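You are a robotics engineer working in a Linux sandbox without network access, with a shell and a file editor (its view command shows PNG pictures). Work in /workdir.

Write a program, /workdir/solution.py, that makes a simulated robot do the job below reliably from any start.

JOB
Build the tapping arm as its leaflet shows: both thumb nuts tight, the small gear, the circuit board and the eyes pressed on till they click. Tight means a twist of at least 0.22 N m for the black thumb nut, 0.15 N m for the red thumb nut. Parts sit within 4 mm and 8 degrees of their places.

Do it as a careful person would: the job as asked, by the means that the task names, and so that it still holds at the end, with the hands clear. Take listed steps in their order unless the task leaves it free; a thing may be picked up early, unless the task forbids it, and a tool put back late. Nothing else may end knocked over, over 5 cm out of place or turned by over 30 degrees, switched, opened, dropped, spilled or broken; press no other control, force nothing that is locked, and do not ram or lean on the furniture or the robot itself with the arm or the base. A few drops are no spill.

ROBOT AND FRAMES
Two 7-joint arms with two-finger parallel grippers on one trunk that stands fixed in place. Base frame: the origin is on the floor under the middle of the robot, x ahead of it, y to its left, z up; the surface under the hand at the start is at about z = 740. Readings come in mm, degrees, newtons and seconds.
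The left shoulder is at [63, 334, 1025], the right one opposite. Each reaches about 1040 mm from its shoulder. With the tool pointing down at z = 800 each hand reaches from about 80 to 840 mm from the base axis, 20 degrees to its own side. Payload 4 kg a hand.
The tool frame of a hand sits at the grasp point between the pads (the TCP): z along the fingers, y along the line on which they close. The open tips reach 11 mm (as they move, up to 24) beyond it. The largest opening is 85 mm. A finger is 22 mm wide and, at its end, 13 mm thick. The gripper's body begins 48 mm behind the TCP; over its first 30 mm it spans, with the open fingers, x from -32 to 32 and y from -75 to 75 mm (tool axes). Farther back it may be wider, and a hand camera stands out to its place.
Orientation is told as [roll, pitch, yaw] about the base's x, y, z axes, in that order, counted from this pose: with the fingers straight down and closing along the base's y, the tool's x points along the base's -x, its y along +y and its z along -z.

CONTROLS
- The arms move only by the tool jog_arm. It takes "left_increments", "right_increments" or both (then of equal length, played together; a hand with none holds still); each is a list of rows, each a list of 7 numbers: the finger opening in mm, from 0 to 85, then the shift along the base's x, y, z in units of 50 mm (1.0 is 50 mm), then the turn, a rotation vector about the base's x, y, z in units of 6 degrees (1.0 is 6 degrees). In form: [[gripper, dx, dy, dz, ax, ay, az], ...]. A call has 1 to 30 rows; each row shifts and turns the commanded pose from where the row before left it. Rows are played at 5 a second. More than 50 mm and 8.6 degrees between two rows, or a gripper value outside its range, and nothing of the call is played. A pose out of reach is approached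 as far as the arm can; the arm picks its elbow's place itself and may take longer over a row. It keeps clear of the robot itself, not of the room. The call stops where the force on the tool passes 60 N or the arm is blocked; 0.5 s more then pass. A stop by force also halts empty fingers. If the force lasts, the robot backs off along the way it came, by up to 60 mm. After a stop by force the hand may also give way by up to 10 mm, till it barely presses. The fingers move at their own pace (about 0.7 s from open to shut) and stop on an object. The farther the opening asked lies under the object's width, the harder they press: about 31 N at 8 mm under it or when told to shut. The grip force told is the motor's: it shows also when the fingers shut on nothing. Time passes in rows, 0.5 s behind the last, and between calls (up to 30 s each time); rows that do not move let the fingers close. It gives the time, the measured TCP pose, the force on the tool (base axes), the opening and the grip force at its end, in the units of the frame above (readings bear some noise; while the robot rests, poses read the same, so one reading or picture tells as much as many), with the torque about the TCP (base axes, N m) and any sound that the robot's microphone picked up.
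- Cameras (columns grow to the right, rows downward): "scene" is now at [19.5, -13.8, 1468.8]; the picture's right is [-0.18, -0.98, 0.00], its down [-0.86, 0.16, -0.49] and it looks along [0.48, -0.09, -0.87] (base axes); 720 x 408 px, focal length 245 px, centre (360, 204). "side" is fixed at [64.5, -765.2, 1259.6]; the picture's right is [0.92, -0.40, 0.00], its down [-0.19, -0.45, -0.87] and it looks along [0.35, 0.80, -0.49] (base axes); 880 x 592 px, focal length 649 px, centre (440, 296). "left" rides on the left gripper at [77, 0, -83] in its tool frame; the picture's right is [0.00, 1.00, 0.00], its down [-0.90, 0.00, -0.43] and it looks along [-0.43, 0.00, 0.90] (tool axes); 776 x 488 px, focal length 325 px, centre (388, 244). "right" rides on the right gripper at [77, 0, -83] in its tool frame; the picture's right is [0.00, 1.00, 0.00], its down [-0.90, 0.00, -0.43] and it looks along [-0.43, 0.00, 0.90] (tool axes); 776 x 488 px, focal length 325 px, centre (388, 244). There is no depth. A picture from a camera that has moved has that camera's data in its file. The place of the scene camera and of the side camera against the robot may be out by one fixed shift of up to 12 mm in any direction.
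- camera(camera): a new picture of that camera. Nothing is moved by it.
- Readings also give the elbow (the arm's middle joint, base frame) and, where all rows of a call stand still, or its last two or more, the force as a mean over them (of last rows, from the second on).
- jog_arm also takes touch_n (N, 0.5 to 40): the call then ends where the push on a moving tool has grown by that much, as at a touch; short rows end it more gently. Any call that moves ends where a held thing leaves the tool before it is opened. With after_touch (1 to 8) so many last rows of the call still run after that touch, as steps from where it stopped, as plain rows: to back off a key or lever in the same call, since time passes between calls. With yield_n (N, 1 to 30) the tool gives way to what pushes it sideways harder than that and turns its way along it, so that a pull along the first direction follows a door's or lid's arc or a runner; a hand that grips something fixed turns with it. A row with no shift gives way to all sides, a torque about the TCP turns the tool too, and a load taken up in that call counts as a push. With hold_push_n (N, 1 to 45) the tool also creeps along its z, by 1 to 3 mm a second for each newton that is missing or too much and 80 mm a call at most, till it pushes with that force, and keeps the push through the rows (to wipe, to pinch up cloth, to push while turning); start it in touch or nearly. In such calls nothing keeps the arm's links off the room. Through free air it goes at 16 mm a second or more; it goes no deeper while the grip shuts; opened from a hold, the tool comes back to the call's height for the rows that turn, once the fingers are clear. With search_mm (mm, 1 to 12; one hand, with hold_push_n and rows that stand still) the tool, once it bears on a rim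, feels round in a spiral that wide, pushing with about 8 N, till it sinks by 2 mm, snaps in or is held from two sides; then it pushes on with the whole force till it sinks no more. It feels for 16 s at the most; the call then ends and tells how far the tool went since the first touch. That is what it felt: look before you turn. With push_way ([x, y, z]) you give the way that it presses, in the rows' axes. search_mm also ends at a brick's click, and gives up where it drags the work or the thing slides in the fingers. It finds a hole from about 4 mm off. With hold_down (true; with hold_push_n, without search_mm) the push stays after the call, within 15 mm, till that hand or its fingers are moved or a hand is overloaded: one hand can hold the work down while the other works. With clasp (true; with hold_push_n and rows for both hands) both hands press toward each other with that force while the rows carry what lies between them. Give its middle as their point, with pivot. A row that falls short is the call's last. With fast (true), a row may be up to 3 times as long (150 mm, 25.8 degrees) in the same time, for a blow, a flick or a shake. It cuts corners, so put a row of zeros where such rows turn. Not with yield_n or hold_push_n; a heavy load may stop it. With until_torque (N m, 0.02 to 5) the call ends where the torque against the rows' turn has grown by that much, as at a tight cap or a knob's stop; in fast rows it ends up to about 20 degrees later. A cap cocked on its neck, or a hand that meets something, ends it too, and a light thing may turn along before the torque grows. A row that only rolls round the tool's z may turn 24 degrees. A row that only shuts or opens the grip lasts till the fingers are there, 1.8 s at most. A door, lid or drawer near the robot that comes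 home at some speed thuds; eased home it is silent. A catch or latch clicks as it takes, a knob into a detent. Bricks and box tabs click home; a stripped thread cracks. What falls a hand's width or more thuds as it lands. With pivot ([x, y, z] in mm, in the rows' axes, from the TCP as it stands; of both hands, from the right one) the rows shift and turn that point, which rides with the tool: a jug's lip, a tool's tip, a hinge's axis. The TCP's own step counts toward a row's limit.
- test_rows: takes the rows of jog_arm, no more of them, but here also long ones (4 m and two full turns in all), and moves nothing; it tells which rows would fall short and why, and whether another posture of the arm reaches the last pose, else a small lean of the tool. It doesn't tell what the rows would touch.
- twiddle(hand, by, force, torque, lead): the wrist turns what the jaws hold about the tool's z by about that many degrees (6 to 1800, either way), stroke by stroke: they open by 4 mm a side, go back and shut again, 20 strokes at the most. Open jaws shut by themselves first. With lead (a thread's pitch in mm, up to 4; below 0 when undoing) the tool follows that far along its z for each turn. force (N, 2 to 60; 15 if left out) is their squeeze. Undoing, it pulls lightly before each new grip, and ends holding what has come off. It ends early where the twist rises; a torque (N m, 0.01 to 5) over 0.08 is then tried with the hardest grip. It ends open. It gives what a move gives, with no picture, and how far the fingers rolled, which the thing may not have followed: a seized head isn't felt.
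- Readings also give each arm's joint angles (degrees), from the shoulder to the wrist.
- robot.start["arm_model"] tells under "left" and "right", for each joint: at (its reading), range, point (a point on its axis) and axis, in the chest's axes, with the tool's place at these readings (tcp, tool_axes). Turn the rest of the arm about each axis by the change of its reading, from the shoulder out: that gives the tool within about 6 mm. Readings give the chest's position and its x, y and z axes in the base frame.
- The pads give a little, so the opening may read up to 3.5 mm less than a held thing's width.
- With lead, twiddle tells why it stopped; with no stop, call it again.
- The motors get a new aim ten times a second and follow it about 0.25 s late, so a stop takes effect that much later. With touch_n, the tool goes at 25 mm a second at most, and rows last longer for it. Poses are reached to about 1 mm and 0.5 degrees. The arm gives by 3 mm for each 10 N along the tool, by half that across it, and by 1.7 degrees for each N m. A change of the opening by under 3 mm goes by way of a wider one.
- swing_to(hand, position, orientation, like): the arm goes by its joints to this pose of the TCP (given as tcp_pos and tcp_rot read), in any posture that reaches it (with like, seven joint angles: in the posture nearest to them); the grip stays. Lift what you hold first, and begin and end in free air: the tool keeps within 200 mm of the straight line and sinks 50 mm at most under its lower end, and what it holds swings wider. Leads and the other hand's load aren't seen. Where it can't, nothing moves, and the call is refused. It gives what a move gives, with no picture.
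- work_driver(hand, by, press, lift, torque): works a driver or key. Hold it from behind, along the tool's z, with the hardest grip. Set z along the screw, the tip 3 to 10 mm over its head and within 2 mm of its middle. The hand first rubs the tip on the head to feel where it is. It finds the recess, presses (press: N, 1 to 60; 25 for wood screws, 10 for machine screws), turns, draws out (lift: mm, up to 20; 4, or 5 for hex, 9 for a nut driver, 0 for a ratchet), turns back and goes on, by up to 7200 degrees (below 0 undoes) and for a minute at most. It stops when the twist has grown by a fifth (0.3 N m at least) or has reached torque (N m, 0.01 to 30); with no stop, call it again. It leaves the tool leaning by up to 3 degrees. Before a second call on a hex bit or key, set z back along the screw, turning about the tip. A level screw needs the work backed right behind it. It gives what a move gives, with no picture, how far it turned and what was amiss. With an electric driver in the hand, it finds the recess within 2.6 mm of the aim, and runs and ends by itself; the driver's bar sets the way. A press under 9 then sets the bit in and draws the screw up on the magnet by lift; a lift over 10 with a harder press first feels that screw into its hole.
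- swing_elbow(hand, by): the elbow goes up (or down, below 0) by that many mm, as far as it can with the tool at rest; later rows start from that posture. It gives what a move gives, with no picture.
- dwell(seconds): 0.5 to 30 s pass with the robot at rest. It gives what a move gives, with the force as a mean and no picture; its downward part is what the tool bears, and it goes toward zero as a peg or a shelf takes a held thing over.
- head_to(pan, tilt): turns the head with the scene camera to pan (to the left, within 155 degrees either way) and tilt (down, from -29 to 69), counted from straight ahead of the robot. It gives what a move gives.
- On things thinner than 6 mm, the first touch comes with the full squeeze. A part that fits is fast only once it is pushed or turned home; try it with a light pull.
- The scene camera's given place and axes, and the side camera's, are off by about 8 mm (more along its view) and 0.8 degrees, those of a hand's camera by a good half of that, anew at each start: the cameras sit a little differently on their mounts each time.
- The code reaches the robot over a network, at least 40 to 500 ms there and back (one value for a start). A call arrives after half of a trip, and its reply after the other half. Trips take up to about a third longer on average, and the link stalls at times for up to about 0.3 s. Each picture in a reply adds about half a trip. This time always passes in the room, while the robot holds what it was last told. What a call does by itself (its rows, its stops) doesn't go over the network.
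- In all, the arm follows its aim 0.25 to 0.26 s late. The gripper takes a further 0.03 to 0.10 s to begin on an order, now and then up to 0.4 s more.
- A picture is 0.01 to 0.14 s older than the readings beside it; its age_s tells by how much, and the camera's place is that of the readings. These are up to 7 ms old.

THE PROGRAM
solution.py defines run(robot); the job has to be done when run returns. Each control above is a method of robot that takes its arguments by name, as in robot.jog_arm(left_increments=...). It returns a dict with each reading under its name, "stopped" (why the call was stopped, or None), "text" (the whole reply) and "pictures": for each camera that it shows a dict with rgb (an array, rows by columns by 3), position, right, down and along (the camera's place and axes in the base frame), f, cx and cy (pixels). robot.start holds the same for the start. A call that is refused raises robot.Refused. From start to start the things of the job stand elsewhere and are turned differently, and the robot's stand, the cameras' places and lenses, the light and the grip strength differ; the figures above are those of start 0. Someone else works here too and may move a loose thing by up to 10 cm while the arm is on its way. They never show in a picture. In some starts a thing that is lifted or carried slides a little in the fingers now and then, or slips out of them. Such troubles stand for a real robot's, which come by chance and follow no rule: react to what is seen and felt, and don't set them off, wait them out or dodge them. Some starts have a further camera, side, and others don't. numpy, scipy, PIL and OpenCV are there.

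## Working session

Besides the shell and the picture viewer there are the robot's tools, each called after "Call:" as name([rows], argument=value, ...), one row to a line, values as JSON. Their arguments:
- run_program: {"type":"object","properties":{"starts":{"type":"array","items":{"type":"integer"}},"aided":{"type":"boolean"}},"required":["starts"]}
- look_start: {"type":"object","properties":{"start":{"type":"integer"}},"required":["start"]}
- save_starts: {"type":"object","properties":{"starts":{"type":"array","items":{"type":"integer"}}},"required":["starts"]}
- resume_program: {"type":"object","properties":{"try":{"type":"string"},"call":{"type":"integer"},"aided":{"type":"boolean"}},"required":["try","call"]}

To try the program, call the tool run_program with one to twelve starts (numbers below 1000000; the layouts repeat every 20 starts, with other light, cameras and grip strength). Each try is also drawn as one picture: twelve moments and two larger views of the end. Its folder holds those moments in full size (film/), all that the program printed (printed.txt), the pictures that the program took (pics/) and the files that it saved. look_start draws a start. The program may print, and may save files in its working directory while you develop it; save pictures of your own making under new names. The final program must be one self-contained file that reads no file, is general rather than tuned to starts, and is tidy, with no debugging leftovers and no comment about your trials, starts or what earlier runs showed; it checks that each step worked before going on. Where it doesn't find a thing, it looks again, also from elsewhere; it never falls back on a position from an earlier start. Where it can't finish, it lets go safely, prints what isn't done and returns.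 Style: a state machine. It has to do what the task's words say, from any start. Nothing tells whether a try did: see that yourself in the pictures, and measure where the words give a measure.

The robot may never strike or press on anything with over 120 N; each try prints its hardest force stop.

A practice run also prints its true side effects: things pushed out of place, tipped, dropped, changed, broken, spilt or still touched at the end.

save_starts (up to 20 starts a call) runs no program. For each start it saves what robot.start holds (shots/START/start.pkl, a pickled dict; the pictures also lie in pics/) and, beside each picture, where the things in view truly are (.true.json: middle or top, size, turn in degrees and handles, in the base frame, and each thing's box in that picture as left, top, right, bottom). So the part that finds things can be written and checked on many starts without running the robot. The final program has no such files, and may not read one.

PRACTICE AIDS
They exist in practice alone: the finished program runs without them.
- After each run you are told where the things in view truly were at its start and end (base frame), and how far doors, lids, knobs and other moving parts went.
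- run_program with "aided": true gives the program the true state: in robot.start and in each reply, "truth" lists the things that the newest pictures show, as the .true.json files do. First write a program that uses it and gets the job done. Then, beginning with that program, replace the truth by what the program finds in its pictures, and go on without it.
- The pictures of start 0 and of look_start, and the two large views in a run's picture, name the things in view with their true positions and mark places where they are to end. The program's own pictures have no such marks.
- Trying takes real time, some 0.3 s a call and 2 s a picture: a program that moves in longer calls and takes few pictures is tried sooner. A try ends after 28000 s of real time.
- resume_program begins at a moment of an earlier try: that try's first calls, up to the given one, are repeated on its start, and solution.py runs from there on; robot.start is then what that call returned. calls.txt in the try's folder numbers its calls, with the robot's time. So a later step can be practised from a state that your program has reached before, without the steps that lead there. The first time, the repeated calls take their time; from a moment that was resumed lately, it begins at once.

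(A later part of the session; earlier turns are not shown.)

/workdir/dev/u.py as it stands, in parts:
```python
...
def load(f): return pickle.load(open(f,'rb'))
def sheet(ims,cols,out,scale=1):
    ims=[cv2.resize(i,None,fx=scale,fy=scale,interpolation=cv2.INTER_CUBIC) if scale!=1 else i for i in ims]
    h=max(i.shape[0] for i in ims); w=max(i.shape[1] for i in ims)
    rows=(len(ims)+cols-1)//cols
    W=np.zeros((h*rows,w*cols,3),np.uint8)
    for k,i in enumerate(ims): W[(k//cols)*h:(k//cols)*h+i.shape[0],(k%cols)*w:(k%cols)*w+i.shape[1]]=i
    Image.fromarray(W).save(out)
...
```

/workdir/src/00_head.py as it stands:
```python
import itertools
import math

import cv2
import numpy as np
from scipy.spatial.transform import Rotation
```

```bash
cd /workdir; cat dev/u.py dev/lib0.py dev/dims.py; cat solution.py; cat dev/tab.py
```

```text
import os; os.environ["OMP_NUM_THREADS"]="1"; os.environ["OPENBLAS_NUM_THREADS"]="1"
import pickle, numpy as np, cv2, glob
from PIL import Image
def load(f): return pickle.load(open(f,'rb'))
def sheet(ims,cols,out,scale=1):
    ims=[cv2.resize(i,None,fx=scale,fy=scale,interpolation=cv2.INTER_CUBIC) if scale!=1 else i for i in ims]
    h=max(i.shape[0] for i in ims); w=max(i.shape[1] for i in ims)
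    rows=(len(ims)+cols-1)//cols
    W=np.zeros((h*rows,w*cols,3),np.uint8)
    for k,i in enumerate(ims): W[(k//cols)*h:(k//cols)*h+i.shape[0],(k%cols)*w:(k%cols)*w+i.shape[1]]=i
    Image.fromarray(W).save(out)
import os
from scipy.spatial.transform import Rotation as Rot
np.set_printoptions(precision=3,suppress=True,linewidth=160)
def camRT(p):
    R=np.stack([p['right'],p['down'],p['along']],1).astype(float)
    U,_,V=np.linalg.svd(R); return U@V, np.array(p['position'],float)
def proj0(p,X):
    R,t=camRT(p); q=(np.asarray(X,float)-t)@R
    return q[...,:2]/q[...,2:]*p['f']+[p['cx']-.5,p['cy']-.5]
def gam(im,g=0.7): return (255*(im/255.)**g).astype(np.uint8)
def crop(im,c,r,size):
    s=size/(2*r); M=np.array([[s,0,size/2-s*c[0]],[0,s,size/2-s*c[1]]])
    return cv2.warpAffine(im,M,(size,size),flags=cv2.INTER_CUBIC)
import numpy as np, pickle, json
from scipy.spatial.transform import Rotation as Rot
R0=np.diag([-1.,1,-1])
def rpy(r): return Rot.from_euler('xyz',r,degrees=True).as_matrix()
class Bot:
    def __init__(s,robot):
        s.r=robot; s.last=robot.start; s.g={'left':85,'right':85}; s.n=0
    def pose(s,h): return np.array(s.last[h+'_tcp_pos']), rpy(s.last[h+'_tcp_rot'])
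    def go(s,h,p,r=None,g=None,step=45,ang=8,**kw):
        p0,M0=s.pose(h)
        M=M0 if r is None else (rpy(r) if np.ndim(r)==1 else r)
        if g is not None: s.g[h]=g
        d=np.array(p,float)-p0; w=Rot.from_matrix(M@M0.T).as_rotvec(degrees=True)
        n=max(1,int(np.ceil(max(np.linalg.norm(d)/step,np.linalg.norm(w)/ang))))
        row=[s.g[h]]+list(d/n/50)+list(w/n/6)
        while n>0:
            k=min(n,30); n-=k
            s.last=s.r.jog_arm(**{h+'_increments':[row]*k},**kw)
            if s.last['stopped']: print('STOP',s.last['stopped']); break
        return s.last
    def pic(s,c,name):
        r=s.r.camera(camera=c); p=r['pictures'][c]
        pickle.dump(dict(pic=p,read={k:v for k,v in r.items() if k!='pictures'}),open(name+'.pkl','wb'))
        return r
import sys; sys.path.insert(0,'dev')
from u import *
exec(open('src/00_head.py').read()+open('src/10_geom.py').read())
class View:
    def __init__(s,p,hand):
        s.hand=hand; s.rgb=p['rgb']; R,t=camRT(p); s.given=pose(t,R); s.f=p['f']; s.c=np.array([p['cx']-.5,p['cy']-.5])
        im=cv2.GaussianBlur(s.rgb.astype(np.float32),(0,0),0.6)
        s.gx=cv2.Scharr(im,-1,1,0)/32; s.gy=cv2.Scharr(im,-1,0,1)/32
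    def project(s,X,mount):
        q=apply(inverse(nudged(s.given,mount)),X); return q[...,:2]/q[...,2:]*s.f+s.c
    def search(s,uv,n,L):
        off=np.arange(-L-.5,L+.51,.5); g=(uv[:,None]+n[:,None]*off[:,None]).astype(np.float32)
        d=cv2.remap(s.gx,g,None,cv2.INTER_CUBIC)*n[:,None,:1]+cv2.remap(s.gy,g,None,cv2.INTER_CUBIC)*n[:,None,1:]
        m=np.linalg.norm(d,axis=2); mid=m[:,1:-1]
        sc=np.where((mid>=m[:,:-2])&(mid>=m[:,2:]),mid*np.exp(-.5*(off[1:-1]/(0.7*L))**2),0)
        k=sc.argmax(1)+1; i=np.arange(len(k)); a,b,c=m[i,k-1],m[i,k],m[i,k+1]
        o=off[k]+.25*np.clip((a-c)/np.minimum(a-2*b+c,-1e-6),-2,2)
        return o,np.where(sc.max(1)>0,b,0)
FING=Shape([box(24,30,-30,14,'k',(0,s*56)) for s in (-1,1)]+[box(42,130+40,-100,-22,'k')])
CAM=pose([77,0,-83],np.array([[0,1,0],[-.9028,0,-.43],[-.43,0,.9028]]).T)
def visible(v,shape,T,mount):
    C=nudged(v.given,mount); eye=apply(inverse(T),C[:3,3]); p,t,o=shape.edges(eye)
    X=apply(T,p); uv=v.project(X,mount); tt=v.project(apply(T,p+.1*t),mount)-uv
    tool=inverse(v.given@inverse(CAM))
    ok=~shape.hides(o,eye)&(uv>4).all(1)&(uv<[771,483]).all(1)&~FING.hides(apply(tool,X),apply(tool,C[:3,3]),1)
    ok&=np.linalg.norm(tt,axis=1)>0.03
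    return ok,uv,unit(tt)[:,::-1]*[1,-1]
def solve(views,build,x,free,sig={},Ls=(5,4,3,3,2,2,1.5,1.5,1.5),verbose=True):
    """build(x)->(shape,T); mounts in x as Rm0..5, Lm0..5"""
    x=dict(x); x0=dict(x); mt=lambda x,v:np.array([x[f'{v.hand}m{i}'] for i in range(6)])
    def P(x):
        sh,T=build(x); out=[]
        for v in views:
            m=mt(x,v); eye=apply(inverse(T),nudged(v.given,m)[:3,3]); out.append(v.project(apply(T,sh.edges(eye)[0]),m))
        return np.vstack(out)
    for L in Ls:
        sh,T=build(x); OK=[];N=[];O=[];W=[]
        for v in views:
            ok,uv,n=visible(v,sh,T,mt(x,v)); o,g=v.search(np.clip(uv,-50,900),n,L); OK.append(ok);N.append(n);O.append(o);W.append(np.clip((g-1.5)/5,0,1))
        ok,n,o,w=map(np.concatenate,(OK,N,O,W)); w=w*ok/(1+(o/(0.35*L))**2)**2
        p0=P(x); J=[]
        for k in free:
            for h in (1e-3,-1e-3):
                y=dict(x); y[k]+=h; p1=P(y)
                if p1.shape==p0.shape: break
            J.append(((p1-p0)*n).sum(1)/h)
        J=np.array(J).T; pr=np.array([1/sig.get(k,30)**2 for k in free])
        H=J.T@(J*w[:,None])/.3**2+np.diag(pr); d=np.linalg.solve(H,J.T@(w*o)/.3**2-pr*np.array([x[k]-x0[k] for k in free]))
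        for k,dd in zip(free,d): x[k]+=dd
    sd=np.sqrt(np.diag(np.linalg.inv(H)))
    if verbose: print('n',ok.sum(),'w %.0f'%w.sum(),'rms %.2f'%np.sqrt((w*o*o).sum()/w.sum()),' '.join(f'{k}={x[k]:.2f}' +(f'({s:.1f})' if s>.15 else '') for k,s in zip(free,sd)))
    return x
def draw(v,build,x,size=600,r=None):
    sh,T=build(x); m=np.array([x[f'{v.hand}m{i}'] for i in range(6)]); ok,uv,n=visible(v,sh,T,m)
    a=v.project(apply(T,sh.corners),m); c=(a.max(0)+a.min(0))/2; r=r or (a.max(0)-a.min(0)).max()*.55
    im=gam(crop(v.rgb,c,r,size),.6); s=size/2/r
    for p in uv[ok]: cv2.circle(im,tuple(np.round(((p-c)*s+size/2)*16).astype(int)),12,(0,255,255),-1,cv2.LINE_AA,4)
    return im[::-1,::-1]
def LV(n,run='004_start3'): return View(load(f'runs/{run}/{n}.pkl')['pic'],n[0])
import numpy as np, pickle, json
from scipy.spatial.transform import Rotation as Rot
R0=np.diag([-1.,1,-1])
def rpy(r): return Rot.from_euler('xyz',r,degrees=True).as_matrix()
class Bot:
    def __init__(s,robot):
        s.r=robot; s.last=robot.start; s.g={'left':85,'right':85}; s.n=0
    def pose(s,h): return np.array(s.last[h+'_tcp_pos']), rpy(s.last[h+'_tcp_rot'])
    def go(s,h,p,r=None,g=None,step=45,ang=8,**kw):
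        p0,M0=s.pose(h)
        M=M0 if r is None else (rpy(r) if np.ndim(r)==1 else r)
        if g is not None: s.g[h]=g
        d=np.array(p,float)-p0; w=Rot.from_matrix(M@M0.T).as_rotvec(degrees=True)
        n=max(1,int(np.ceil(max(np.linalg.norm(d)/step,np.linalg.norm(w)/ang))))
        row=[s.g[h]]+list(d/n/50)+list(w/n/6)
        while n>0:
            k=min(n,30); n-=k
            s.last=s.r.jog_arm(**{h+'_increments':[row]*k},**kw)
            if s.last['stopped']: print('STOP',s.last['stopped']); break
        return s.last
    def pic(s,c,name):
        r=s.r.camera(camera=c); p=r['pictures'][c]
        pickle.dump(dict(pic=p,read={k:v for k,v in r.items() if k!='pictures'}),open(name+'.pkl','wb'))
        return r
def run(robot):
    b=Bot(robot)
    def pr(h,t=''): print(t,b.last['clock'],b.last[h+'_tcp_pos'],b.last[h+'_tcp_rot'],b.last[h+'_ft_force'],b.last[h+'_width'],b.last[h+'_joint angles'],(b.last['stopped'] or '')[:60])
    def at(h,p,r,name):
        b.go(h,p,r); b.last=robot.jog_arm(**{h+'_increments':[[b.g[h],0,0,0,0,0,0]]}); pr(h,name); b.pic(h,name)
    def look(h,tgt,yaw,pitch,dist,name,roll=0):
        M=rpy([roll,pitch,yaw]); T=M@R0
        off=T@np.array([77,0,-83.]); al=T@np.array([-0.43,0,0.9])
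        at(h,np.array(tgt)-al*dist-off,M,name)
    b.go('left',[350,400,1100])
    for h,sg in (('right',-1),('left',1)):
        H=h[0].upper(); k=0
        for p,r in [([430,40,1000],[0,0,0]),([430,-90,900],[0,0,0]),([430,170,900],[0,0,0]),([470,40,870],[0,0,0]),([490,40,880],[0,25,0]),([330,40,860],[0,-30,0]),
                    ([440,40+sg*-20,900],[0,0,sg*45]),([455,40+sg*-20,880],[0,0,sg*90]),([400,40+sg*-80,890],[0,-20,sg*90]),([440,40+sg*30,890],[0,20,sg*100]),([440,40,900],[0,15,sg*150])]:
            at(h,p,r,f'{H}_base_{k}'); k+=1
        b.go(h,[420,40,950],[0,0,sg*80]); b.go(h,[420,sg*130,950],[0,0,0])
        if h=='right':
            L=[('forearm',[482,-202,750],165),('eye',[364,-167,747],150),('rnut',[421,-130,746],150),('bnut',[393,-226,747],150),('tapper',[455,-290,800],170)]
        else:
            L=[('gear',[435,225,745],150),('board',[331,210,746],150),('battery',[385,322,749],160),('ring',[465,313,744],150)]
        for n,c,d in L:
            for j,(yaw,pitch) in enumerate([(0,22),(0,-30),(sg*70,-10)]):
                look(h,c,yaw,pitch,d+(35 if pitch<0 else 10),f'{H}_{n}_{j}')
            b.go(h,b.pose(h)[0]*[1,1,0]+[0,0,900],[0,0,0])
        if h=='right':
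            at(h,[560,-260,900],[0,0,0],'R_teal_0'); at(h,[520,-260,860],[0,-25,0],'R_teal_1')
            b.go(h,[450,-280,1000],[0,0,0])
            at(h,[500,-280,1100],[0,10,0],'R_room_0'); at(h,[500,-480,1100],[0,10,0],'R_room_1'); at(h,[400,-480,1000],[0,-25,0],'R_room_2'); at(h,[400,-280,1000],[0,-25,-30],'R_room_3')
            b.go(h,[400,-450,1050],[0,0,0])
        else:
            at(h,[530,300,860],[0,0,0],'L_motor_0'); at(h,[500,240,830],[0,-15,0],'L_motor_1'); at(h,[620,335,860],[0,-5,0],'L_sgear_0');at(h,[580,335,840],[0,-25,0],'L_sgear_1')
            b.go(h,[450,300,1000],[0,0,0])
            at(h,[500,280,1100],[0,10,0],'L_room_0'); at(h,[500,430,1150],[0,10,0],'L_room_1'); at(h,[400,300,1050],[0,-25,30],'L_room_2'); at(h,[480,250,1000],[0,-20,80],'L_room_3')
            b.go(h,[400,300,1050],[0,0,0])
    h='right'
    b.go(h,[350,-280,900],[0,0,0])
    for g in (85,70,55,40,30,20,10,0):
        b.go(h,[335,-270,775],[0,0,0],g=g)
        b.last=robot.jog_arm(right_increments=[[g,0,0,0,0,0,0]]*3)
        b.pic(h,f'R_fing_{g}')
        b.last=robot.jog_arm(right_increments=[[g,0,0,-0.02,0,0,0]]*30,touch_n=3); pr(h,f'touch {g}')
        b.last=robot.dwell(seconds=0.5); pr(h,'  dw')
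    b.go(h,[335,-270,875],[0,0,0],g=85)
    b.pic('side','side_a'); b.go(h,[335,-270,875],[0,0,-90],g=40);b.pic('side','side_b')
import json,glob,pickle
for s in range(20):
    T={}
    for f in sorted(glob.glob(f'shots/{s}/pics/*.true.json')):
        for t in json.load(open(f))['things']:
            T[(t['name'],tuple(t['centre']))]=t
    d=pickle.load(open(f'shots/{s}/start.pkl','rb'))
    print('==',s,list(d['pictures']),d['left_tcp_pos'],d['right_tcp_pos'],d['head pan, tilt'],[ (c,p['f']) for c,p in d['pictures'].items()])
    print('  ','; '.join(f"{k[0].split()[-1] if 'gear' not in k[0] and 'nut' not in k[0] else k[0][:9]} {t['centre'][0]:.0f},{t['centre'][1]:.0f},{t['foot_top_z'][0]:.0f} y{t['yaw']:.0f}" for k,t in sorted(T.items())))
```

View /workdir/start0/pics/000_scene.png

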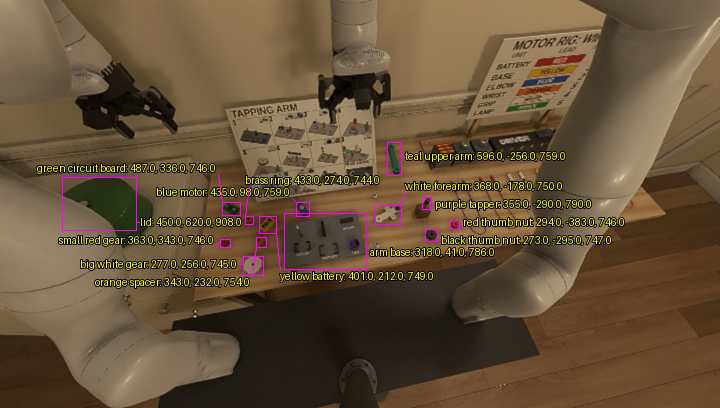

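```bash
cd /workdir; python dev/tab.py; cat shots/0/pics/000_scene.true.json | head -60; cat dev/fitbase2.py dev/fitbase.py
```

```text
== 0 ['scene', 'right', 'left', 'side'] [508.7, 366.4, 1073.2] [452.0, -84.3, 1096.7] [-10.3, 60.8] [('scene', 244.8), ('right', 324.9), ('left', 324.9), ('side', 648.6)]
   base 318,41,740 y-90; big white 277,256,740 y-91; black thu 273,-295,740 y57; motor 435,98,740 y27; ring 433,274,740 y-157; eye 271,-119,740 y-23; eye 446,-149,740 y105; board 487,336,740 y-126; lid 450,620,891 y-95; spacer 343,232,740 y-46; tapper 355,-290,745 y-90; red thumb 294,-383,740 y86; small red 363,343,740 y51; arm 596,-256,740 y-3; forearm 368,-178,740 y-69; battery 401,212,740 y-44
== 1 ['scene', 'right', 'left', 'side'] [495.1, 224.2, 1050.4] [439.6, -134.7, 1072.5] [3.8, 55.9] [('scene', 286.0), ('right', 324.9), ('left', 324.9), ('side', 813.3)]
   base 505,-10,740 y-90; big white 496,318,740 y76; black thu 599,-391,740 y114; motor 394,-85,740 y28; ring 585,153,740 y-167; eye 454,-336,740 y17; eye 640,-294,740 y-3; board 386,4,740 y-44; lid 600,570,891 y-95; spacer 449,242,740 y-123; tapper 505,-340,745 y-90; red thumb 372,-252,740 y1; small red 392,164,740 y78; arm 546,-250,740 y-88; forearm 475,-224,740 y-102; battery 698,244,740 y173
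== 2 ['scene', 'right', 'left', 'side'] [482.8, 484.3, 1056.3] [375.9, 15.6, 1088.3] [-3.1, 59.4] [('scene', 302.2), ('right', 324.9), ('left', 324.9), ('side', 813.3)]
   base 391,31,740 y95; big white 682,364,740 y-93; black thu 526,-14,740 y94; motor 358,224,740 y-65; ring 453,237,740 y-32; eye 475,-401,740 y162; eye 525,-153,740 y97; board 523,197,740 y70; lid 550,620,891 y-95; spacer 460,310,740 y92; tapper 455,-290,745 y-90; red thumb 542,129,740 y178; small red 334,334,740 y-147; arm 551,-300,740 y-22; forearm 385,-218,740 y76; battery 399,316,740 y173
== 3 ['scene', 'right', 'left', 'side'] [519.6, 158.9, 1037.6] [502.2, -208.1, 1028.0] [-8.8, 61.8] [('scene', 258.4), ('right', 324.9), ('left', 324.9), ('side', 813.3)]
   base 355,-110,740 y-90; big white 254,66,740 y90; black thu 350,-381,740 y9; motor 252,190,740 y-16; ring 439,129,740 y48; eye 410,-260,740 y67; eye 461,-217,740 y-12; board 360,106,740 y-100; leaflet 592,-110,740 y-90; spacer 254,237,740 y70; tapper 355,-440,745 y-90; red thumb 556,-379,740 y-53; small red 627,194,740 y-49; arm 414,-358,740 y-96; forearm 301,-293,740 y-177; battery 283,139,740 y4
== 4 ['scene', 'right', 'left', 'side'] [460.7, 288.4, 1090.8] [440.4, -132.0, 1063.8] [-6.4, 56.5] [('scene', 287.2), ('right', 324.9), ('left', 324.9), ('side', 684.4)]
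   base 505,-10,740 y-90; big white 493,269,740 y-175; black thu 448,-212,740 y98; motor 610,45,740 y-151; ring 714,290,740 y-23; eye 416,-406,740 y105; eye 570,-377,740 y-6; board 424,302,740 y96; lid 600,570,891 y-95; spacer 482,164,740 y1; tapper 505,-340,745 y-90; red thumb 401,-331,740 y86; small red 541,163,740 y-66; arm 392,64,740 y96; forearm 539,-232,740 y58; battery 572,327,740 y-98
== 5 ['scene', 'right', 'left', 'side'] [448.2, 307.6, 1081.0] [441.3, -129.7, 1057.7] [6.6, 63.3] [('scene', 248.8), ('right', 324.9), ('left', 324.9), ('side', 769.5)]
   base 355,40,740 y-90; big white 497,377,740 y-99; black thu 230,-23,740 y-56; motor 354,293,740 y103; ring 414,224,740 y-26; eye 402,-147,740 y-32; eye 591,-264,740 y34; board 340,217,740 y14; leaflet 592,40,740 y-90; spacer 463,64,740 y126; tapper 355,-290,745 y-90; red thumb 303,-349,740 y116; small red 267,254,740 y-11; arm 440,-328,740 y-69; forearm 320,-201,740 y-5; battery 237,56,740 y-92
== 6 ['scene', 'right', 'left', 'side'] [395.0, 235.1, 1105.5] [430.8, -160.7, 1083.2] [-14.2, 61.0] [('scene', 280.3), ('right', 324.9), ('left', 324.9), ('side', 793.5)]
   base 440,9,740 y-81; big white 307,159,740 y102; black thu 377,-229,740 y32; motor 662,283,740 y-72; ring 464,193,740 y-131; eye 304,-155,740 y49; eye 314,-327,740 y-98; board 376,294,740 y75; leaflet 642,-10,740 y-90; spacer 307,230,740 y169; tapper 405,-340,745 y-90; red thumb 386,-445,740 y-149; small red 377,212,740 y-100; arm 512,-351,740 y18; forearm 456,-209,740 y-79; battery 450,300,740 y152
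== 7 ['scene', 'right', 'left', 'side'] [512.6, 179.8, 1020.5] [409.8, -208.2, 1086.2] [-17.7, 64.3] [('scene', 266.9), ('right', 324.9), ('left', 324.9), ('side', 703.9)]
   base 355,-60,740 y-90; big white 240,11,740 y-77; black thu 415,-451,740 y129; motor 308,265,740 y-25; ring 333,143,740 y8; eye 276,-219,740 y113; eye 434,-215,740 y-159; board 564,196,740 y11; leaflet 592,-60,740 y-90; spacer 245,-132,740 y136; tapper 355,-390,745 y-90; red thumb 377,-342,740 y158; small red 432,139,740 y-136; arm 447,-330,740 y-100; forearm 352,-252,740 y-94; battery 406,215,740 y-54
== 8 ['scene', 'right', 'left', 'side'] [477.5, 259.3, 1019.6] [529.9, -227.3, 983.7] [-23.0, 57.3] [('scene', 246.5), ('right', 324.9), ('left', 324.9), ('side', 813.3)]
   base 418,-67,740 y-91; big white 404,213,740 y29; black thu 388,-546,740 y134; motor 289,22,740 y-14; ring 300,144,740 y-179; eye 338,-226,740 y105; eye 388,-363,740 y7; board 564,130,740 y7; leaflet 624,-116,740 y-92; spacer 469,106,740 y168; tapper 405,-440,745 y-90; red thumb 367,-285,740 y-42; small red 541,251,740 y88; arm 614,-387,740 y-10; forearm 461,-357,740 y-83; battery 539,196,740 y40
== 9 ['scene', 'right', 'left', 'side'] [474.0, 410.2, 1111.7] [374.1, -38.7, 1051.2] [-3.2, 57.6] [('scene', 326.7), ('right', 324.9), ('left', 324.9), ('side', 738.4)]
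   base 497,57,740 y-90; big white 522,260,740 y11; black thu 469,-397,740 y-42; motor 599,344,740 y-148; ring 355,362,740 y-72; eye 521,-137,740 y139; eye 550,-293,740 y41; board 334,277,740 y53; lid 550,620,891 y-95; spacer 384,216,740 y29; tapper 455,-290,745 y-90; red thumb 480,-219,740 y-5; small red 415,278,740 y164; arm 646,-291,740 y99; forearm 375,-177,740 y81; battery 346,122,740 y-111
== 10 ['scene', 'right', 'left', 'side'] [507.0, 195.4, 1047.3] [429.7, -163.8, 1064.2] [-6.8, 58.4] [('scene', 272.0), ('right', 324.9), ('left', 324.9), ('side', 813.3)]
   base 425,-41,740 y-90; big white 447,169,740 y28; black thu 551,-147,740 y-65; motor 526,148,740 y96; ring 487,239,740 y137; eye 411,-266,740 y171; eye 640,-414,740 y-159; board 544,-26,740 y-178; lid 550,520,891 y-95; spacer 322,-48,740 y-83; tapper 455,-390,745 y-90; red thumb 352,-249,740 y-105; small red 617,270,740 y-135; arm 544,-280,740 y-92; forearm 469,-255,740 y89; battery 362,209,740 y-89
== 11 ['scene', 'right', 'left', 'side'] [455.8, 295.5, 1026.4] [516.4, -168.7, 1031.1] [4.1, 63.6] [('scene', 295.7), ('right', 324.9), ('left', 324.9), ('side', 717.5)]
   base 383,18,740 y-87; big white 405,251,740 y-25; black thu 366,-352,740 y-17; motor 258,265,740 y-93; ring 283,189,740 y-180; eye 251,-264,740 y-106; eye 360,-220,740 y-77; board 599,315,740 y-90; leaflet 592,40,740 y-90; spacer 268,343,740 y-104; tapper 355,-290,745 y-90; red thumb 273,-342,740 y-178; small red 258,52,740 y148; arm 446,-233,740 y-95; forearm 254,-177,740 y115; battery 325,234,740 y174
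== 12 ['scene', 'right', 'left', 'side'] [484.6, 245.5, 999.9] [480.2, -254.7, 1050.5] [-12.6, 63.6] [('scene', 273.7), ('right', 324.9), ('left', 324.9), ('side', 782.2)]
   base 485,-66,740 y-77; big white 535,148,740 y-60; black thu 401,-417,740 y-93; motor 504,247,740 y29; ring 398,253,740 y-177; eye 352,-45,740 y-60; eye 360,-266,740 y-7; board 422,174,740 y-104; lid 550,520,891 y-95; spacer 352,277,740 y162; tapper 455,-390,745 y-90; red thumb 542,-485,740 y-55; small red 339,14,740 y8; arm 623,-391,740 y14; forearm 447,-266,740 y-91; battery 341,176,740 y59
== 13 ['scene', 'right', 'left', 'side'] [468.6, 275.4, 1082.2] [512.0, -182.0, 1045.6] [-10.1, 55.3] [('scene', 259.5), ('right', 324.9), ('left', 324.9), ('side', 792.5)]
   base 542,16,740 y-86; big white 490,273,740 y-110; black thu 469,-441,740 y-61; motor 430,191,740 y-93; ring 384,128,740 y52; eye 565,-180,740 y-7; eye 716,-281,740 y-36; board 408,46,740 y116; leaflet 742,-10,740 y-90; spacer 608,234,740 y-9; tapper 505,-340,745 y-90; red thumb 513,-283,740 y-168; small red 396,245,740 y126; arm 652,-350,740 y170; forearm 421,-203,740 y-108; battery 588,289,740 y108
== 14 ['scene', 'right', 'left', 'side'] [449.4, 437.2, 1041.7] [375.2, -27.4, 1098.0] [-1.5, 57.5] [('scene', 301.6), ('right', 324.9), ('left', 324.9), ('side', 783.0)]
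   base 455,40,740 y-90; big white 435,225,740 y60; black thu 393,-226,740 y-80; motor 549,202,740 y-89; ring 465,313,740 y141; eye 364,-167,740 y-111; eye 380,-359,740 y55; board 331,210,740 y126; lid 550,620,891 y-95; spacer 716,336,740 y120; tapper 455,-290,745 y-90; red thumb 421,-130,740 y-42; small red 650,333,740 y-15; arm 636,-217,740 y170; forearm 482,-202,740 y-90; battery 385,322,740 y-15
== 15 ['scene', 'right', 'left', 'side'] [505.4, 199.4, 1012.5] [516.8, -167.6, 1033.7] [-2.5, 48.3] [('scene', 243.2), ('right', 324.9), ('left', 324.9), ('side', 813.3)]
   base 677,-16,740 y-103; big white 767,168,740 y-113; black thu 645,-364,740 y107; motor 662,170,740 y24; ring 704,258,740 y-143; eye 693,-456,740 y-1; eye 730,-434,740 y125; board 623,281,740 y2; spacer 594,340,740 y-6; tapper 705,-340,745 y-90; red thumb 749,-344,740 y-19; small red 806,58,740 y-31; arm 873,-292,740 y-159; forearm 678,-250,740 y-92; battery 847,273,740 y-109
== 16 ['scene', 'right', 'left', 'side'] [487.9, 333.2, 1048.2] [452.3, -83.4, 1057.7] [4.3, 58.1] [('scene', 319.6), ('right', 324.9), ('left', 324.9), ('side', 813.3)]
   base 433,54,740 y103; big white 467,274,740 y-167; black thu 376,-310,740 y-128; motor 331,302,740 y-45; ring 359,245,740 y-70; eye 368,-161,740 y29; eye 462,-231,740 y-107; board 570,299,740 y139; lid 550,620,891 y-95; spacer 405,240,740 y131; tapper 455,-290,745 y-90; red thumb 396,-204,740 y-8; small red 558,82,740 y-100; arm 586,-291,740 y-156; forearm 509,-149,740 y135; battery 463,349,740 y-44
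== 17 ['scene', 'right', 'left', 'side'] [424.9, 175.6, 1082.6] [420.1, -187.0, 1079.1] [-6.9, 59.5] [('scene', 276.6), ('right', 324.9), ('left', 324.9), ('side', 813.3)]
   base 412,-36,740 y-91; big white 459,146,740 y-53; black thu 291,-213,740 y-125; motor 438,328,740 y7; ring 488,255,740 y95; eye 371,-420,740 y25; eye 480,-427,740 y147; board 580,269,740 y106; leaflet 623,3,740 y-91; spacer 271,-81,740 y179; tapper 405,-340,745 y-90; red thumb 433,-201,740 y167; small red 433,272,740 y169; arm 538,-325,740 y-33; forearm 361,-253,740 y-86; battery 368,147,740 y-106
== 18 ['scene', 'right', 'left', 'side'] [516.5, 355.6, 1008.9] [454.0, -72.7, 1024.9] [0.9, 58.3] [('scene', 326.0), ('right', 324.9), ('left', 324.9), ('side', 813.3)]
   base 471,64,740 y-105; big white 450,243,740 y179; black thu 330,47,740 y130; motor 357,367,740 y68; ring 651,361,740 y-17; eye 474,-381,740 y-175; eye 534,-328,740 y-115; board 535,275,740 y86; lid 550,620,891 y-95; spacer 575,343,740 y69; tapper 455,-290,745 y-90; red thumb 354,-176,740 y104; small red 659,296,740 y103; arm 543,-192,740 y-84; forearm 451,-202,740 y-146; battery 433,361,740 y-2
== 19 ['scene', 'right', 'left', 'side'] [431.6, 158.2, 1097.2] [415.8, -196.7, 1103.5] [-11.3, 63.7] [('scene', 253.6), ('right', 324.9), ('left', 324.9), ('side', 813.3)]
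   base 454,-43,740 y-86; big white 603,210,740 y174; black thu 381,-221,740 y140; motor 439,250,740 y15; ring 400,164,740 y64; eye 325,-267,740 y-40; eye 560,-260,740 y-101; board 449,144,740 y-89; leaflet 689,-61,740 y-91; spacer 348,13,740 y-95; tapper 455,-390,745 y-90; red thumb 459,-230,740 y-2; small red 517,256,740 y-123; arm 594,-385,740 y-137; forearm 430,-297,740 y13; battery 507,189,740 y126
{"time_s": 0.0, "things": [{"name": "arm base", "centre": [318.0, 41.0, 786.0], "size": [240.0, 140.0, 92.0], "yaw": -90.0, "tilt": 0, "foot_top_z": [740.0, 831.0], "box": [284, 213, 366, 269]}, {"name": "blue motor", "centre": [435.0, 98.0, 759.0], "size": [40.0, 20.0, 39.0], "yaw": 27.0, "tilt": 0, "foot_top_z": [740.0, 779.0], "box": [296, 202, 309, 216]}, {"name": "yellow battery", "centre": [401.0, 212.0, 749.0], "size": [48.0, 26.0, 19.0], "yaw": -44.0, "tilt": 0, "foot_top_z": [740.0, 759.0], "box": [259, 216, 276, 233]}, {"name": "orange spacer", "centre": [343.0, 232.0, 754.0], "size": [21.0, 21.0, 29.0], "yaw": -46.0, "tilt": 0, "foot_top_z": [740.0, 769.0], "box": [256, 237, 266, 247]}, {"name": "big white gear", "centre": [277.0, 256.0, 745.0], "size": [51.0, 51.0, 10.0], "yaw": -91.0, "tilt": 0, "foot_top_z": [740.0, 750.0], "box": [243, 256, 263, 275]}, {"name": "teal upper arm", "centre": [596.0, -256.0, 759.0], "size": [138.0, 28.0, 38.0], "yaw": -3.0, "tilt": 0, "foot_top_z": [740.0, 778.0], "box": [387, 142, 401, 175]}, {"name": "brass ring", "centre": [433.0, 274.0, 744.0], "size": [24.0, 24.0, 9.0], "yaw": -157.0, "tilt": 0, "foot_top_z": [740.0, 749.0], "box": [245, 216, 253, 224]}, {"name": "white forearm", "centre": [368.0, -178.0, 750.0], "size": [100.0, 52.0, 20.0], "yaw": -69.0, "tilt": 0, "foot_top_z": [740.0, 760.0], "box": [375, 205, 401, 224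]}, {"name": "purple tapper", "centre": [355.0, -290.0, 790.0], "size": [16.0, 16.0, 90.0], "yaw": -90.0, "tilt": 0, "foot_top_z": [745.0, 835.0], "box": [422, 197, 431, 209]}, {"name": "small red gear", "centre": [363.0, 343.0, 746.0], "size": [21.0, 21.0, 13.0], "yaw": 51.0, "tilt": 0, "foot_top_z": [740.0, 753.0], "box": [220, 239, 230, 247]}, {"name": "green circuit board", "centre": [487.0, 336.0, 746.0], "size": [50.0, 26.0, 12.0], "yaw": -126.0, "tilt": 0, "foot_top_z": [740.0, 752.0], "box": [222, 202, 240, 215]}, {"name": "black thumb nut", "centre": [273.0, -295.0, 747.0], "size": [34.0, 34.0, 14.0], "yaw": 57.0, "tilt": 0, "foot_top_z": [740.0, 754.0], "box": [425, 229, 437, 241]}, {"name": "red thumb nut", "centre": [294.0, -383.0, 746.0], "size": [26.0, 26.0, 12.0], "yaw": 86.0, "tilt": 0, "foot_top_z": [740.0, 752.0], "box": [450, 220, 459, 229]}, {"name": "googly eye", "centre": [446.0, -149.0, 747.0], "size": [17.0, 17.0, 14.0], "yaw": 105.0, "tilt": 0, "foot_top_z": [740.0, 754.0]}, {"name": "googly eye", "centre": [271.0, -119.0, 747.0], "size": [17.0, 17.0, 14.0], "yaw": -23.0, "tilt": 0, "foot_top_z": [740.0, 754.0]}, {"name": "lid", "centre": [450.0, 620.0, 908.0], "size": [202.0, 202.0, 34.0], "yaw": -95.0, "tilt": 0, "foot_top_z": [891.0, 925.0], "handles": [[450.0, 620.0, 920.0]], "box": [62, 177, 136, 230]}]}from fitbase import *
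x=pickle.load(open('dev/base_x.pkl','rb')); x.update(x=455,y=40,yaw=-90,sh=21,su=80,sv=48,sl=42,sw=14,ph=88.5)
import calib0
run='005_start14'
V={}
for h in 'RL':
    P=[load(f'runs/{run}/{h}_base_{k}.pkl')['pic'] for k in range(11)]
    c=calib0.calib(P); print(h,c[0][:3],np.degrees(c[0][3:]),*c[1:]); c7=calib0.calib(P,8); print(c7[0],c7[4])
    for i in range(6): x[f'{h}m{i}']=c[0][i]*(1 if i<3 else 57.3)
    V[h]=[LV(f'{h}_base_{k}',run) for k in range(11)]
Rm=[f'Rm{i}' for i in range(6)]; Lm=[f'Lm{i}' for i in range(6)]
dims=[k for k in x if k not in Rm+Lm+['z','ph']]
for h,m in (('R',Rm),('L',Lm)):
    x=solve(V[h],build,x,['x','y','yaw','z']+m,Ls=(4,3,3,2,2,1.5,1.5)); x['z']=740
x=solve(V['R']+V['L'],build,x,dims+Rm+Lm,sig={k:2 for k in dims},Ls=(2,2,1.5,1.5,1.5,1.5))
pickle.dump(x,open('dev/base_x2.pkl','wb'))
sheet([draw(v,build,x,900) for v in (V['R'][5],V['L'][8])],2,'dev/t.png')
from dims import *
def cradle(cu,cv,a,b,t,gap,z0,z1):
    S=[]
    for s in (-1,1):
        S.append(box(t,b+2*t,z0,z1,'k',(cu+s*(a+t)/2,cv)))
        l=(a-gap)/2
        for r in (-1,1): S.append(box(l,t,z0,z1,'k',(cu+s*(gap+l)/2,cv+r*(b+t)/2)))
    return S
def build(x):
    g=type('G',(),x); z=g.pz
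    S=[box(g.L,g.W,0,z,'g',edges='t'),cylinder(g.pd,z,g.ph,'s',(g.pu,g.pv),'s'),cylinder(g.ptd,g.ph,g.ph2,'s',(g.pu,g.pv),'ts'),
       box(g.fl,g.fw,z,g.fh,'k',(g.fu,g.fv)),*[box(g.fl,g.ft,g.fh,g.fh2,'k',(g.fu,g.fv+s*(g.fw-g.ft)/2)) for s in (-1,1)],
       box(g.sl,g.sw,z,g.sh,'k',(g.su,g.sv)),cylinder(g.cd,z,g.ch,'p',(g.cu,g.cv)),
       *cradle(g.mu,g.mv,g.ma,g.mb,g.t,g.mg,z,g.mh),*cradle(g.bu,g.bv,g.ba,g.bb,g.t,g.bg,z,g.bh)]
    return Shape(S,step=2),pose([g.x,g.y,g.z],yaw=g.yaw)
x=dict(x=355,y=-110,z=740,yaw=-90,L=240,W=140,pz=16,pd=8,ph=89,ptd=6,ph2=91.5,pu=-66,pv=20,fl=10,fw=33,fh=55,ft=5,fh2=66,fu=4.5,fv=20,sl=42,sw=14,sh=20,su=80,sv=48,cd=32,ch=32,cu=90,cv=-40,
  mu=-66,mv=-17,ma=42,mb=22,t=3,mg=22,mh=22,bu=12,bv=-40,ba=50,bb=28,bg=27,bh=22)
for h,m in (('R',[-2.25,-.33,2.96,-.16,-.16,.1]),('L',[3.2,-6.4,-13.8,-.07,.15,.25])):
    for i in range(6): x[f'{h}m{i}']=m[i]
if __name__=='__main__':
    VR=[LV(f'R_base_{k}') for k in range(10)]; VL=[LV(f'L_base_{k}') for k in (0,1,2,3)]
    Rm=[f'Rm{i}' for i in range(6)]; Lm=[f'Lm{i}' for i in range(6)]
    x=solve(VR,build,x,['x','y','yaw','pz','ch','mh','bh','sh']+Rm,Ls=(5,4,3,3))
    dims=[k for k in x if k not in Rm+Lm+['z']]
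    x=solve(VR,build,x,dims+Rm,sig={k:2 for k in dims},Ls=(4,3,3,2,2,2))
    x=solve(VL,build,x,Lm,Ls=(8,6,4,3,2))
    x=solve(VR+VL,build,x,dims+Rm+Lm,sig={k:2 for k in dims},Ls=(2,2,1.5,1.5))
    pickle.dump(x,open('dev/base_x.pkl','wb'))
    sheet([draw(v,build,x,900) for v in (VR[0],VL[3])],2,'dev/t.png')
```

```bash
cd /workdir; cat > /tmp/a.py <<'E'
import sys; sys.path.insert(0,'dev')
from u import *
ims=[load(f'runs/005_start14/{n}.pkl')['pic']['rgb'] for n in ['R_base_0','R_base_3','R_room_0','L_room_0']]
sheet(ims,2,'dev/t.png')
E
python /tmp/a.py; ls runs/003_start3 runs/003_start3/pics; cat dev/fitparts.py
```

```text
runs/003_start3:
base_a.pkl
base_b.pkl
base_c.pkl
calls.txt
film
film.png
leaf_0_-10.pkl
leaf_0_-110.pkl
leaf_0_-210.pkl
leaf_1_-10.pkl
leaf_1_-110.pkl
leaf_1_-210.pkl
leaf_2_-10.pkl
leaf_2_-110.pkl
leaf_2_-210.pkl
pics
printed.txt
solution.py

runs/003_start3/pics:
000_left.json
000_left.png
000_right.json
000_right.png
000_scene.json
000_scene.png
000_side.json
000_side.png
005_right.json
005_right.png
007_right.json
007_right.png
009_right.json
009_right.png
012_right.json
012_right.png
014_right.json
014_right.png
016_right.json
016_right.png
019_right.json
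019_right.png
021_right.json
021_right.png
023_right.json
023_right.png
026_right.json
026_right.png
028_right.json
028_right.png
030_right.json
030_right.png
from dims import *
X=pickle.load(open('dev/base_x2.pkl','rb')); M5={k:v for k,v in X.items() if k[1:2]=='m' and k[0] in 'RL'}
M5.update(zip([f'Rm{i}' for i in range(6)],[4.33,-4.3,-2.3,-.14,-.38,-.3])); M5.update(zip([f'Lm{i}' for i in range(6)],[4.29,.46,11.6,-.19,-.42,-.08]))
M4=dict(zip([f'Rm{i}' for i in range(6)],[-2.25,-.3,2.96,-.15,-.16,.05])); M4.update(zip([f'Lm{i}' for i in range(6)],[3.2,-6.4,-11,-.07,.15,.25]))
def mk(f):
    def build(x):
        g=type('G',(),x); S,m=f(g); return Shape(S,m,step=1.0),pose([g.x,g.y,g.z],yaw=g.yaw)
    return build
P={}
P['forearm']=(lambda g:([box(g.L,g.w,0,g.h,'w',(0,0)),cylinder(g.d1,0,g.h,'w',(-g.L/2,0)),cylinder(g.d2,0,g.h,'w',(g.L/2,0)),box(g.cl,g.cw,0,g.ch,'w',(g.cx,0)),*[cylinder(g.pd,g.ch,g.ph,'w',(g.cx,s*g.py),'ts') for s in (-1,1)]],[(circle(g.r1,(-g.L/2,0)),g.h),(circle(g.r2,(g.L/2,0)),g.h),(circle(g.r3,(g.L/2,0)),g.h)]),
   dict(x=482,y=-202,yaw=-90,L=75,w=19,h=14,d1=25,d2=25,cl=17,cw=52,ch=13,cx=9,pd=4,ph=20,py=17.5,r1=3.3,r2=5.5,r3=11),['R_forearm_0','R_forearm_1','R_forearm_2'],5)
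P['teal']=(lambda g:([box(g.L,g.w,0,g.h,'w',(0,0)),cylinder(g.d1,0,g.h,'w',(-g.L/2,0)),cylinder(g.d2,0,g.h,'w',(g.L/2,0)),cylinder(g.pd,g.h,g.ph,'w',(g.L/2,0),'ts')],[(circle(g.r1,(-g.L/2,0)),g.h)]),
   dict(x=414,y=-358,yaw=-96,L=110,w=20,h=12,d1=28,d2=28,pd=6,ph=38,r1=4.4),['R_teal_upper_arm_0','R_teal_upper_arm_1','R_teal_upper_arm_2'],4)
P['eye']=(lambda g:([cylinder(g.d,0,g.h1,'w',edges='bs'),cylinder(12,g.h1,12.5,'w',edges='')],[(circle(g.r),g.h)]),dict(x=364,y=-167,yaw=0,d=17,h1=8,r=4.5,h=13.5),['R_eye_0','R_eye_1','R_eye_2'],5)
def gear(n): return lambda g:([cylinder(2*g.root,0,g.h,'w',edges='')],[(star(n,g.tip,g.root,g.ts,g.rs),g.h),(star(n,g.tip,g.root,g.ts,g.rs),0),(circle(g.r),g.h)])
P['bnut']=(gear(8),dict(x=393,y=-226,yaw=-80,tip=17,root=14,ts=.25,rs=.3,h=14,r=4),['R_bnut_0','R_bnut_1','R_bnut_2'],5)
P['rnut']=(gear(8),dict(x=421,y=-130,yaw=-42,tip=13,root=10.7,ts=.25,rs=.3,h=12,r=3),['R_rnut_0','R_rnut_1','R_rnut_2'],5)
P['tapper']=(lambda g:([cylinder(g.d,g.h1,g.h,'p'),cylinder(g.d2,g.bh,g.h1,'s',edges='s'),box(g.b,g.b,0,g.bh,'b')],[(circle(g.r),g.bh)]),dict(x=455,y=-290,yaw=-90,d=16,h1=68,h=95,d2=10,bh=38,b=40,r=6),['R_tapper_0','R_tapper_1','R_tapper_2'],5)
P['gear']=(gear(40),dict(x=242,y=39,yaw=91,tip=25.5,root=23,ts=.25,rs=.3,h=10,r=4.4),['L_big_white_gear_0','L_big_white_gear_1','L_big_white_gear_2'],4)
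P['sgear']=(gear(18),dict(x=650,y=333,yaw=-15,tip=10.5,root=8.5,ts=.2,rs=.3,h=13,r=2.4),['L_sgear_0','L_sgear_1'],5)
ring=lambda g:([cylinder(g.d,0,g.h,'w')],[(circle(g.r),g.h)])
P['ring']=(ring,dict(x=439,y=129,yaw=0,d=24,h=9,r=4.4),['L_brass_ring_0','L_brass_ring_1','L_brass_ring_2'],4)
P['spacer']=(ring,dict(x=254,y=237,yaw=0,d=21,h=29,r=4.4),['L_orange_spacer_0','L_orange_spacer_1','L_orange_spacer_2'],4)
P['battery']=(lambda g:([box(g.l,g.w,0,g.h,'y')],[(rectangle(g.ll,g.lw),g.h)]),dict(x=283,y=139,yaw=4,l=48,w=26,h=18.5,ll=40,lw=18),['L_yellow_battery_0','L_yellow_battery_1','L_yellow_battery_2'],4)
P['motor']=(lambda g:([box(g.l,g.w,0,g.h,'y'),cylinder(g.d1,g.h,g.h1,'s'),cylinder(g.d2,g.h1,g.h2,'s')],[]),dict(x=252,y=190,yaw=-16,l=40,w=20,h=27,d1=12,h1=29,d2=4.5,h2=39),['L_blue_motor_0','L_blue_motor_1','L_blue_motor_2'],4)
P['board']=(lambda g:([box(g.l,g.w,0,g.h,'y'),box(g.cl,g.cl,g.h,g.h1,'k'),*[cylinder(g.d2,g.h,g.h2,'s',(s*g.px,0)) for s in (-1,1)]],[]),dict(x=360,y=106,yaw=-100,l=50,w=26,h=9,cl=12,h1=10.5,d2=5,h2=12,px=16),['L_green_circuit_board_0','L_green_circuit_board_1','L_green_circuit_board_2'],4)
if __name__=='__main__':
  ims=[]
  for n in sys.argv[1:]:
    f,x,names,run=P[n]; x=dict(x,z=740); dims=[k for k in x if k not in('x','y','z','yaw')]; x.update(M5 if run==5 else M4)
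    V=[LV(k,'005_start14' if run==5 else '004_start3') for k in names]; b=mk(f); print(n)
    m=[f'{names[0][0]}m{i}' for i in range(6)] if names[0][0]=='L' and run==4 else []
    sg={k:(.05 if k in('ts','rs') else 1.5) for k in dims}; sg.update(zip(m,[1,1,3,.1,.1,.1])); sg['yaw']=3
    x=solve(V,b,x,['x','y','yaw']+m,sg,Ls=(6,5,4,3,3),verbose=False)
    x=solve(V,b,x,['x','y','yaw']+dims+m,sg,Ls=(5,4,4,3,3,2,2,2,1.5,1.5))
    ims+=[draw(v,b,x,300) for v in (V+V)[:3]]
  sheet(ims,6,'dev/t.png')
```

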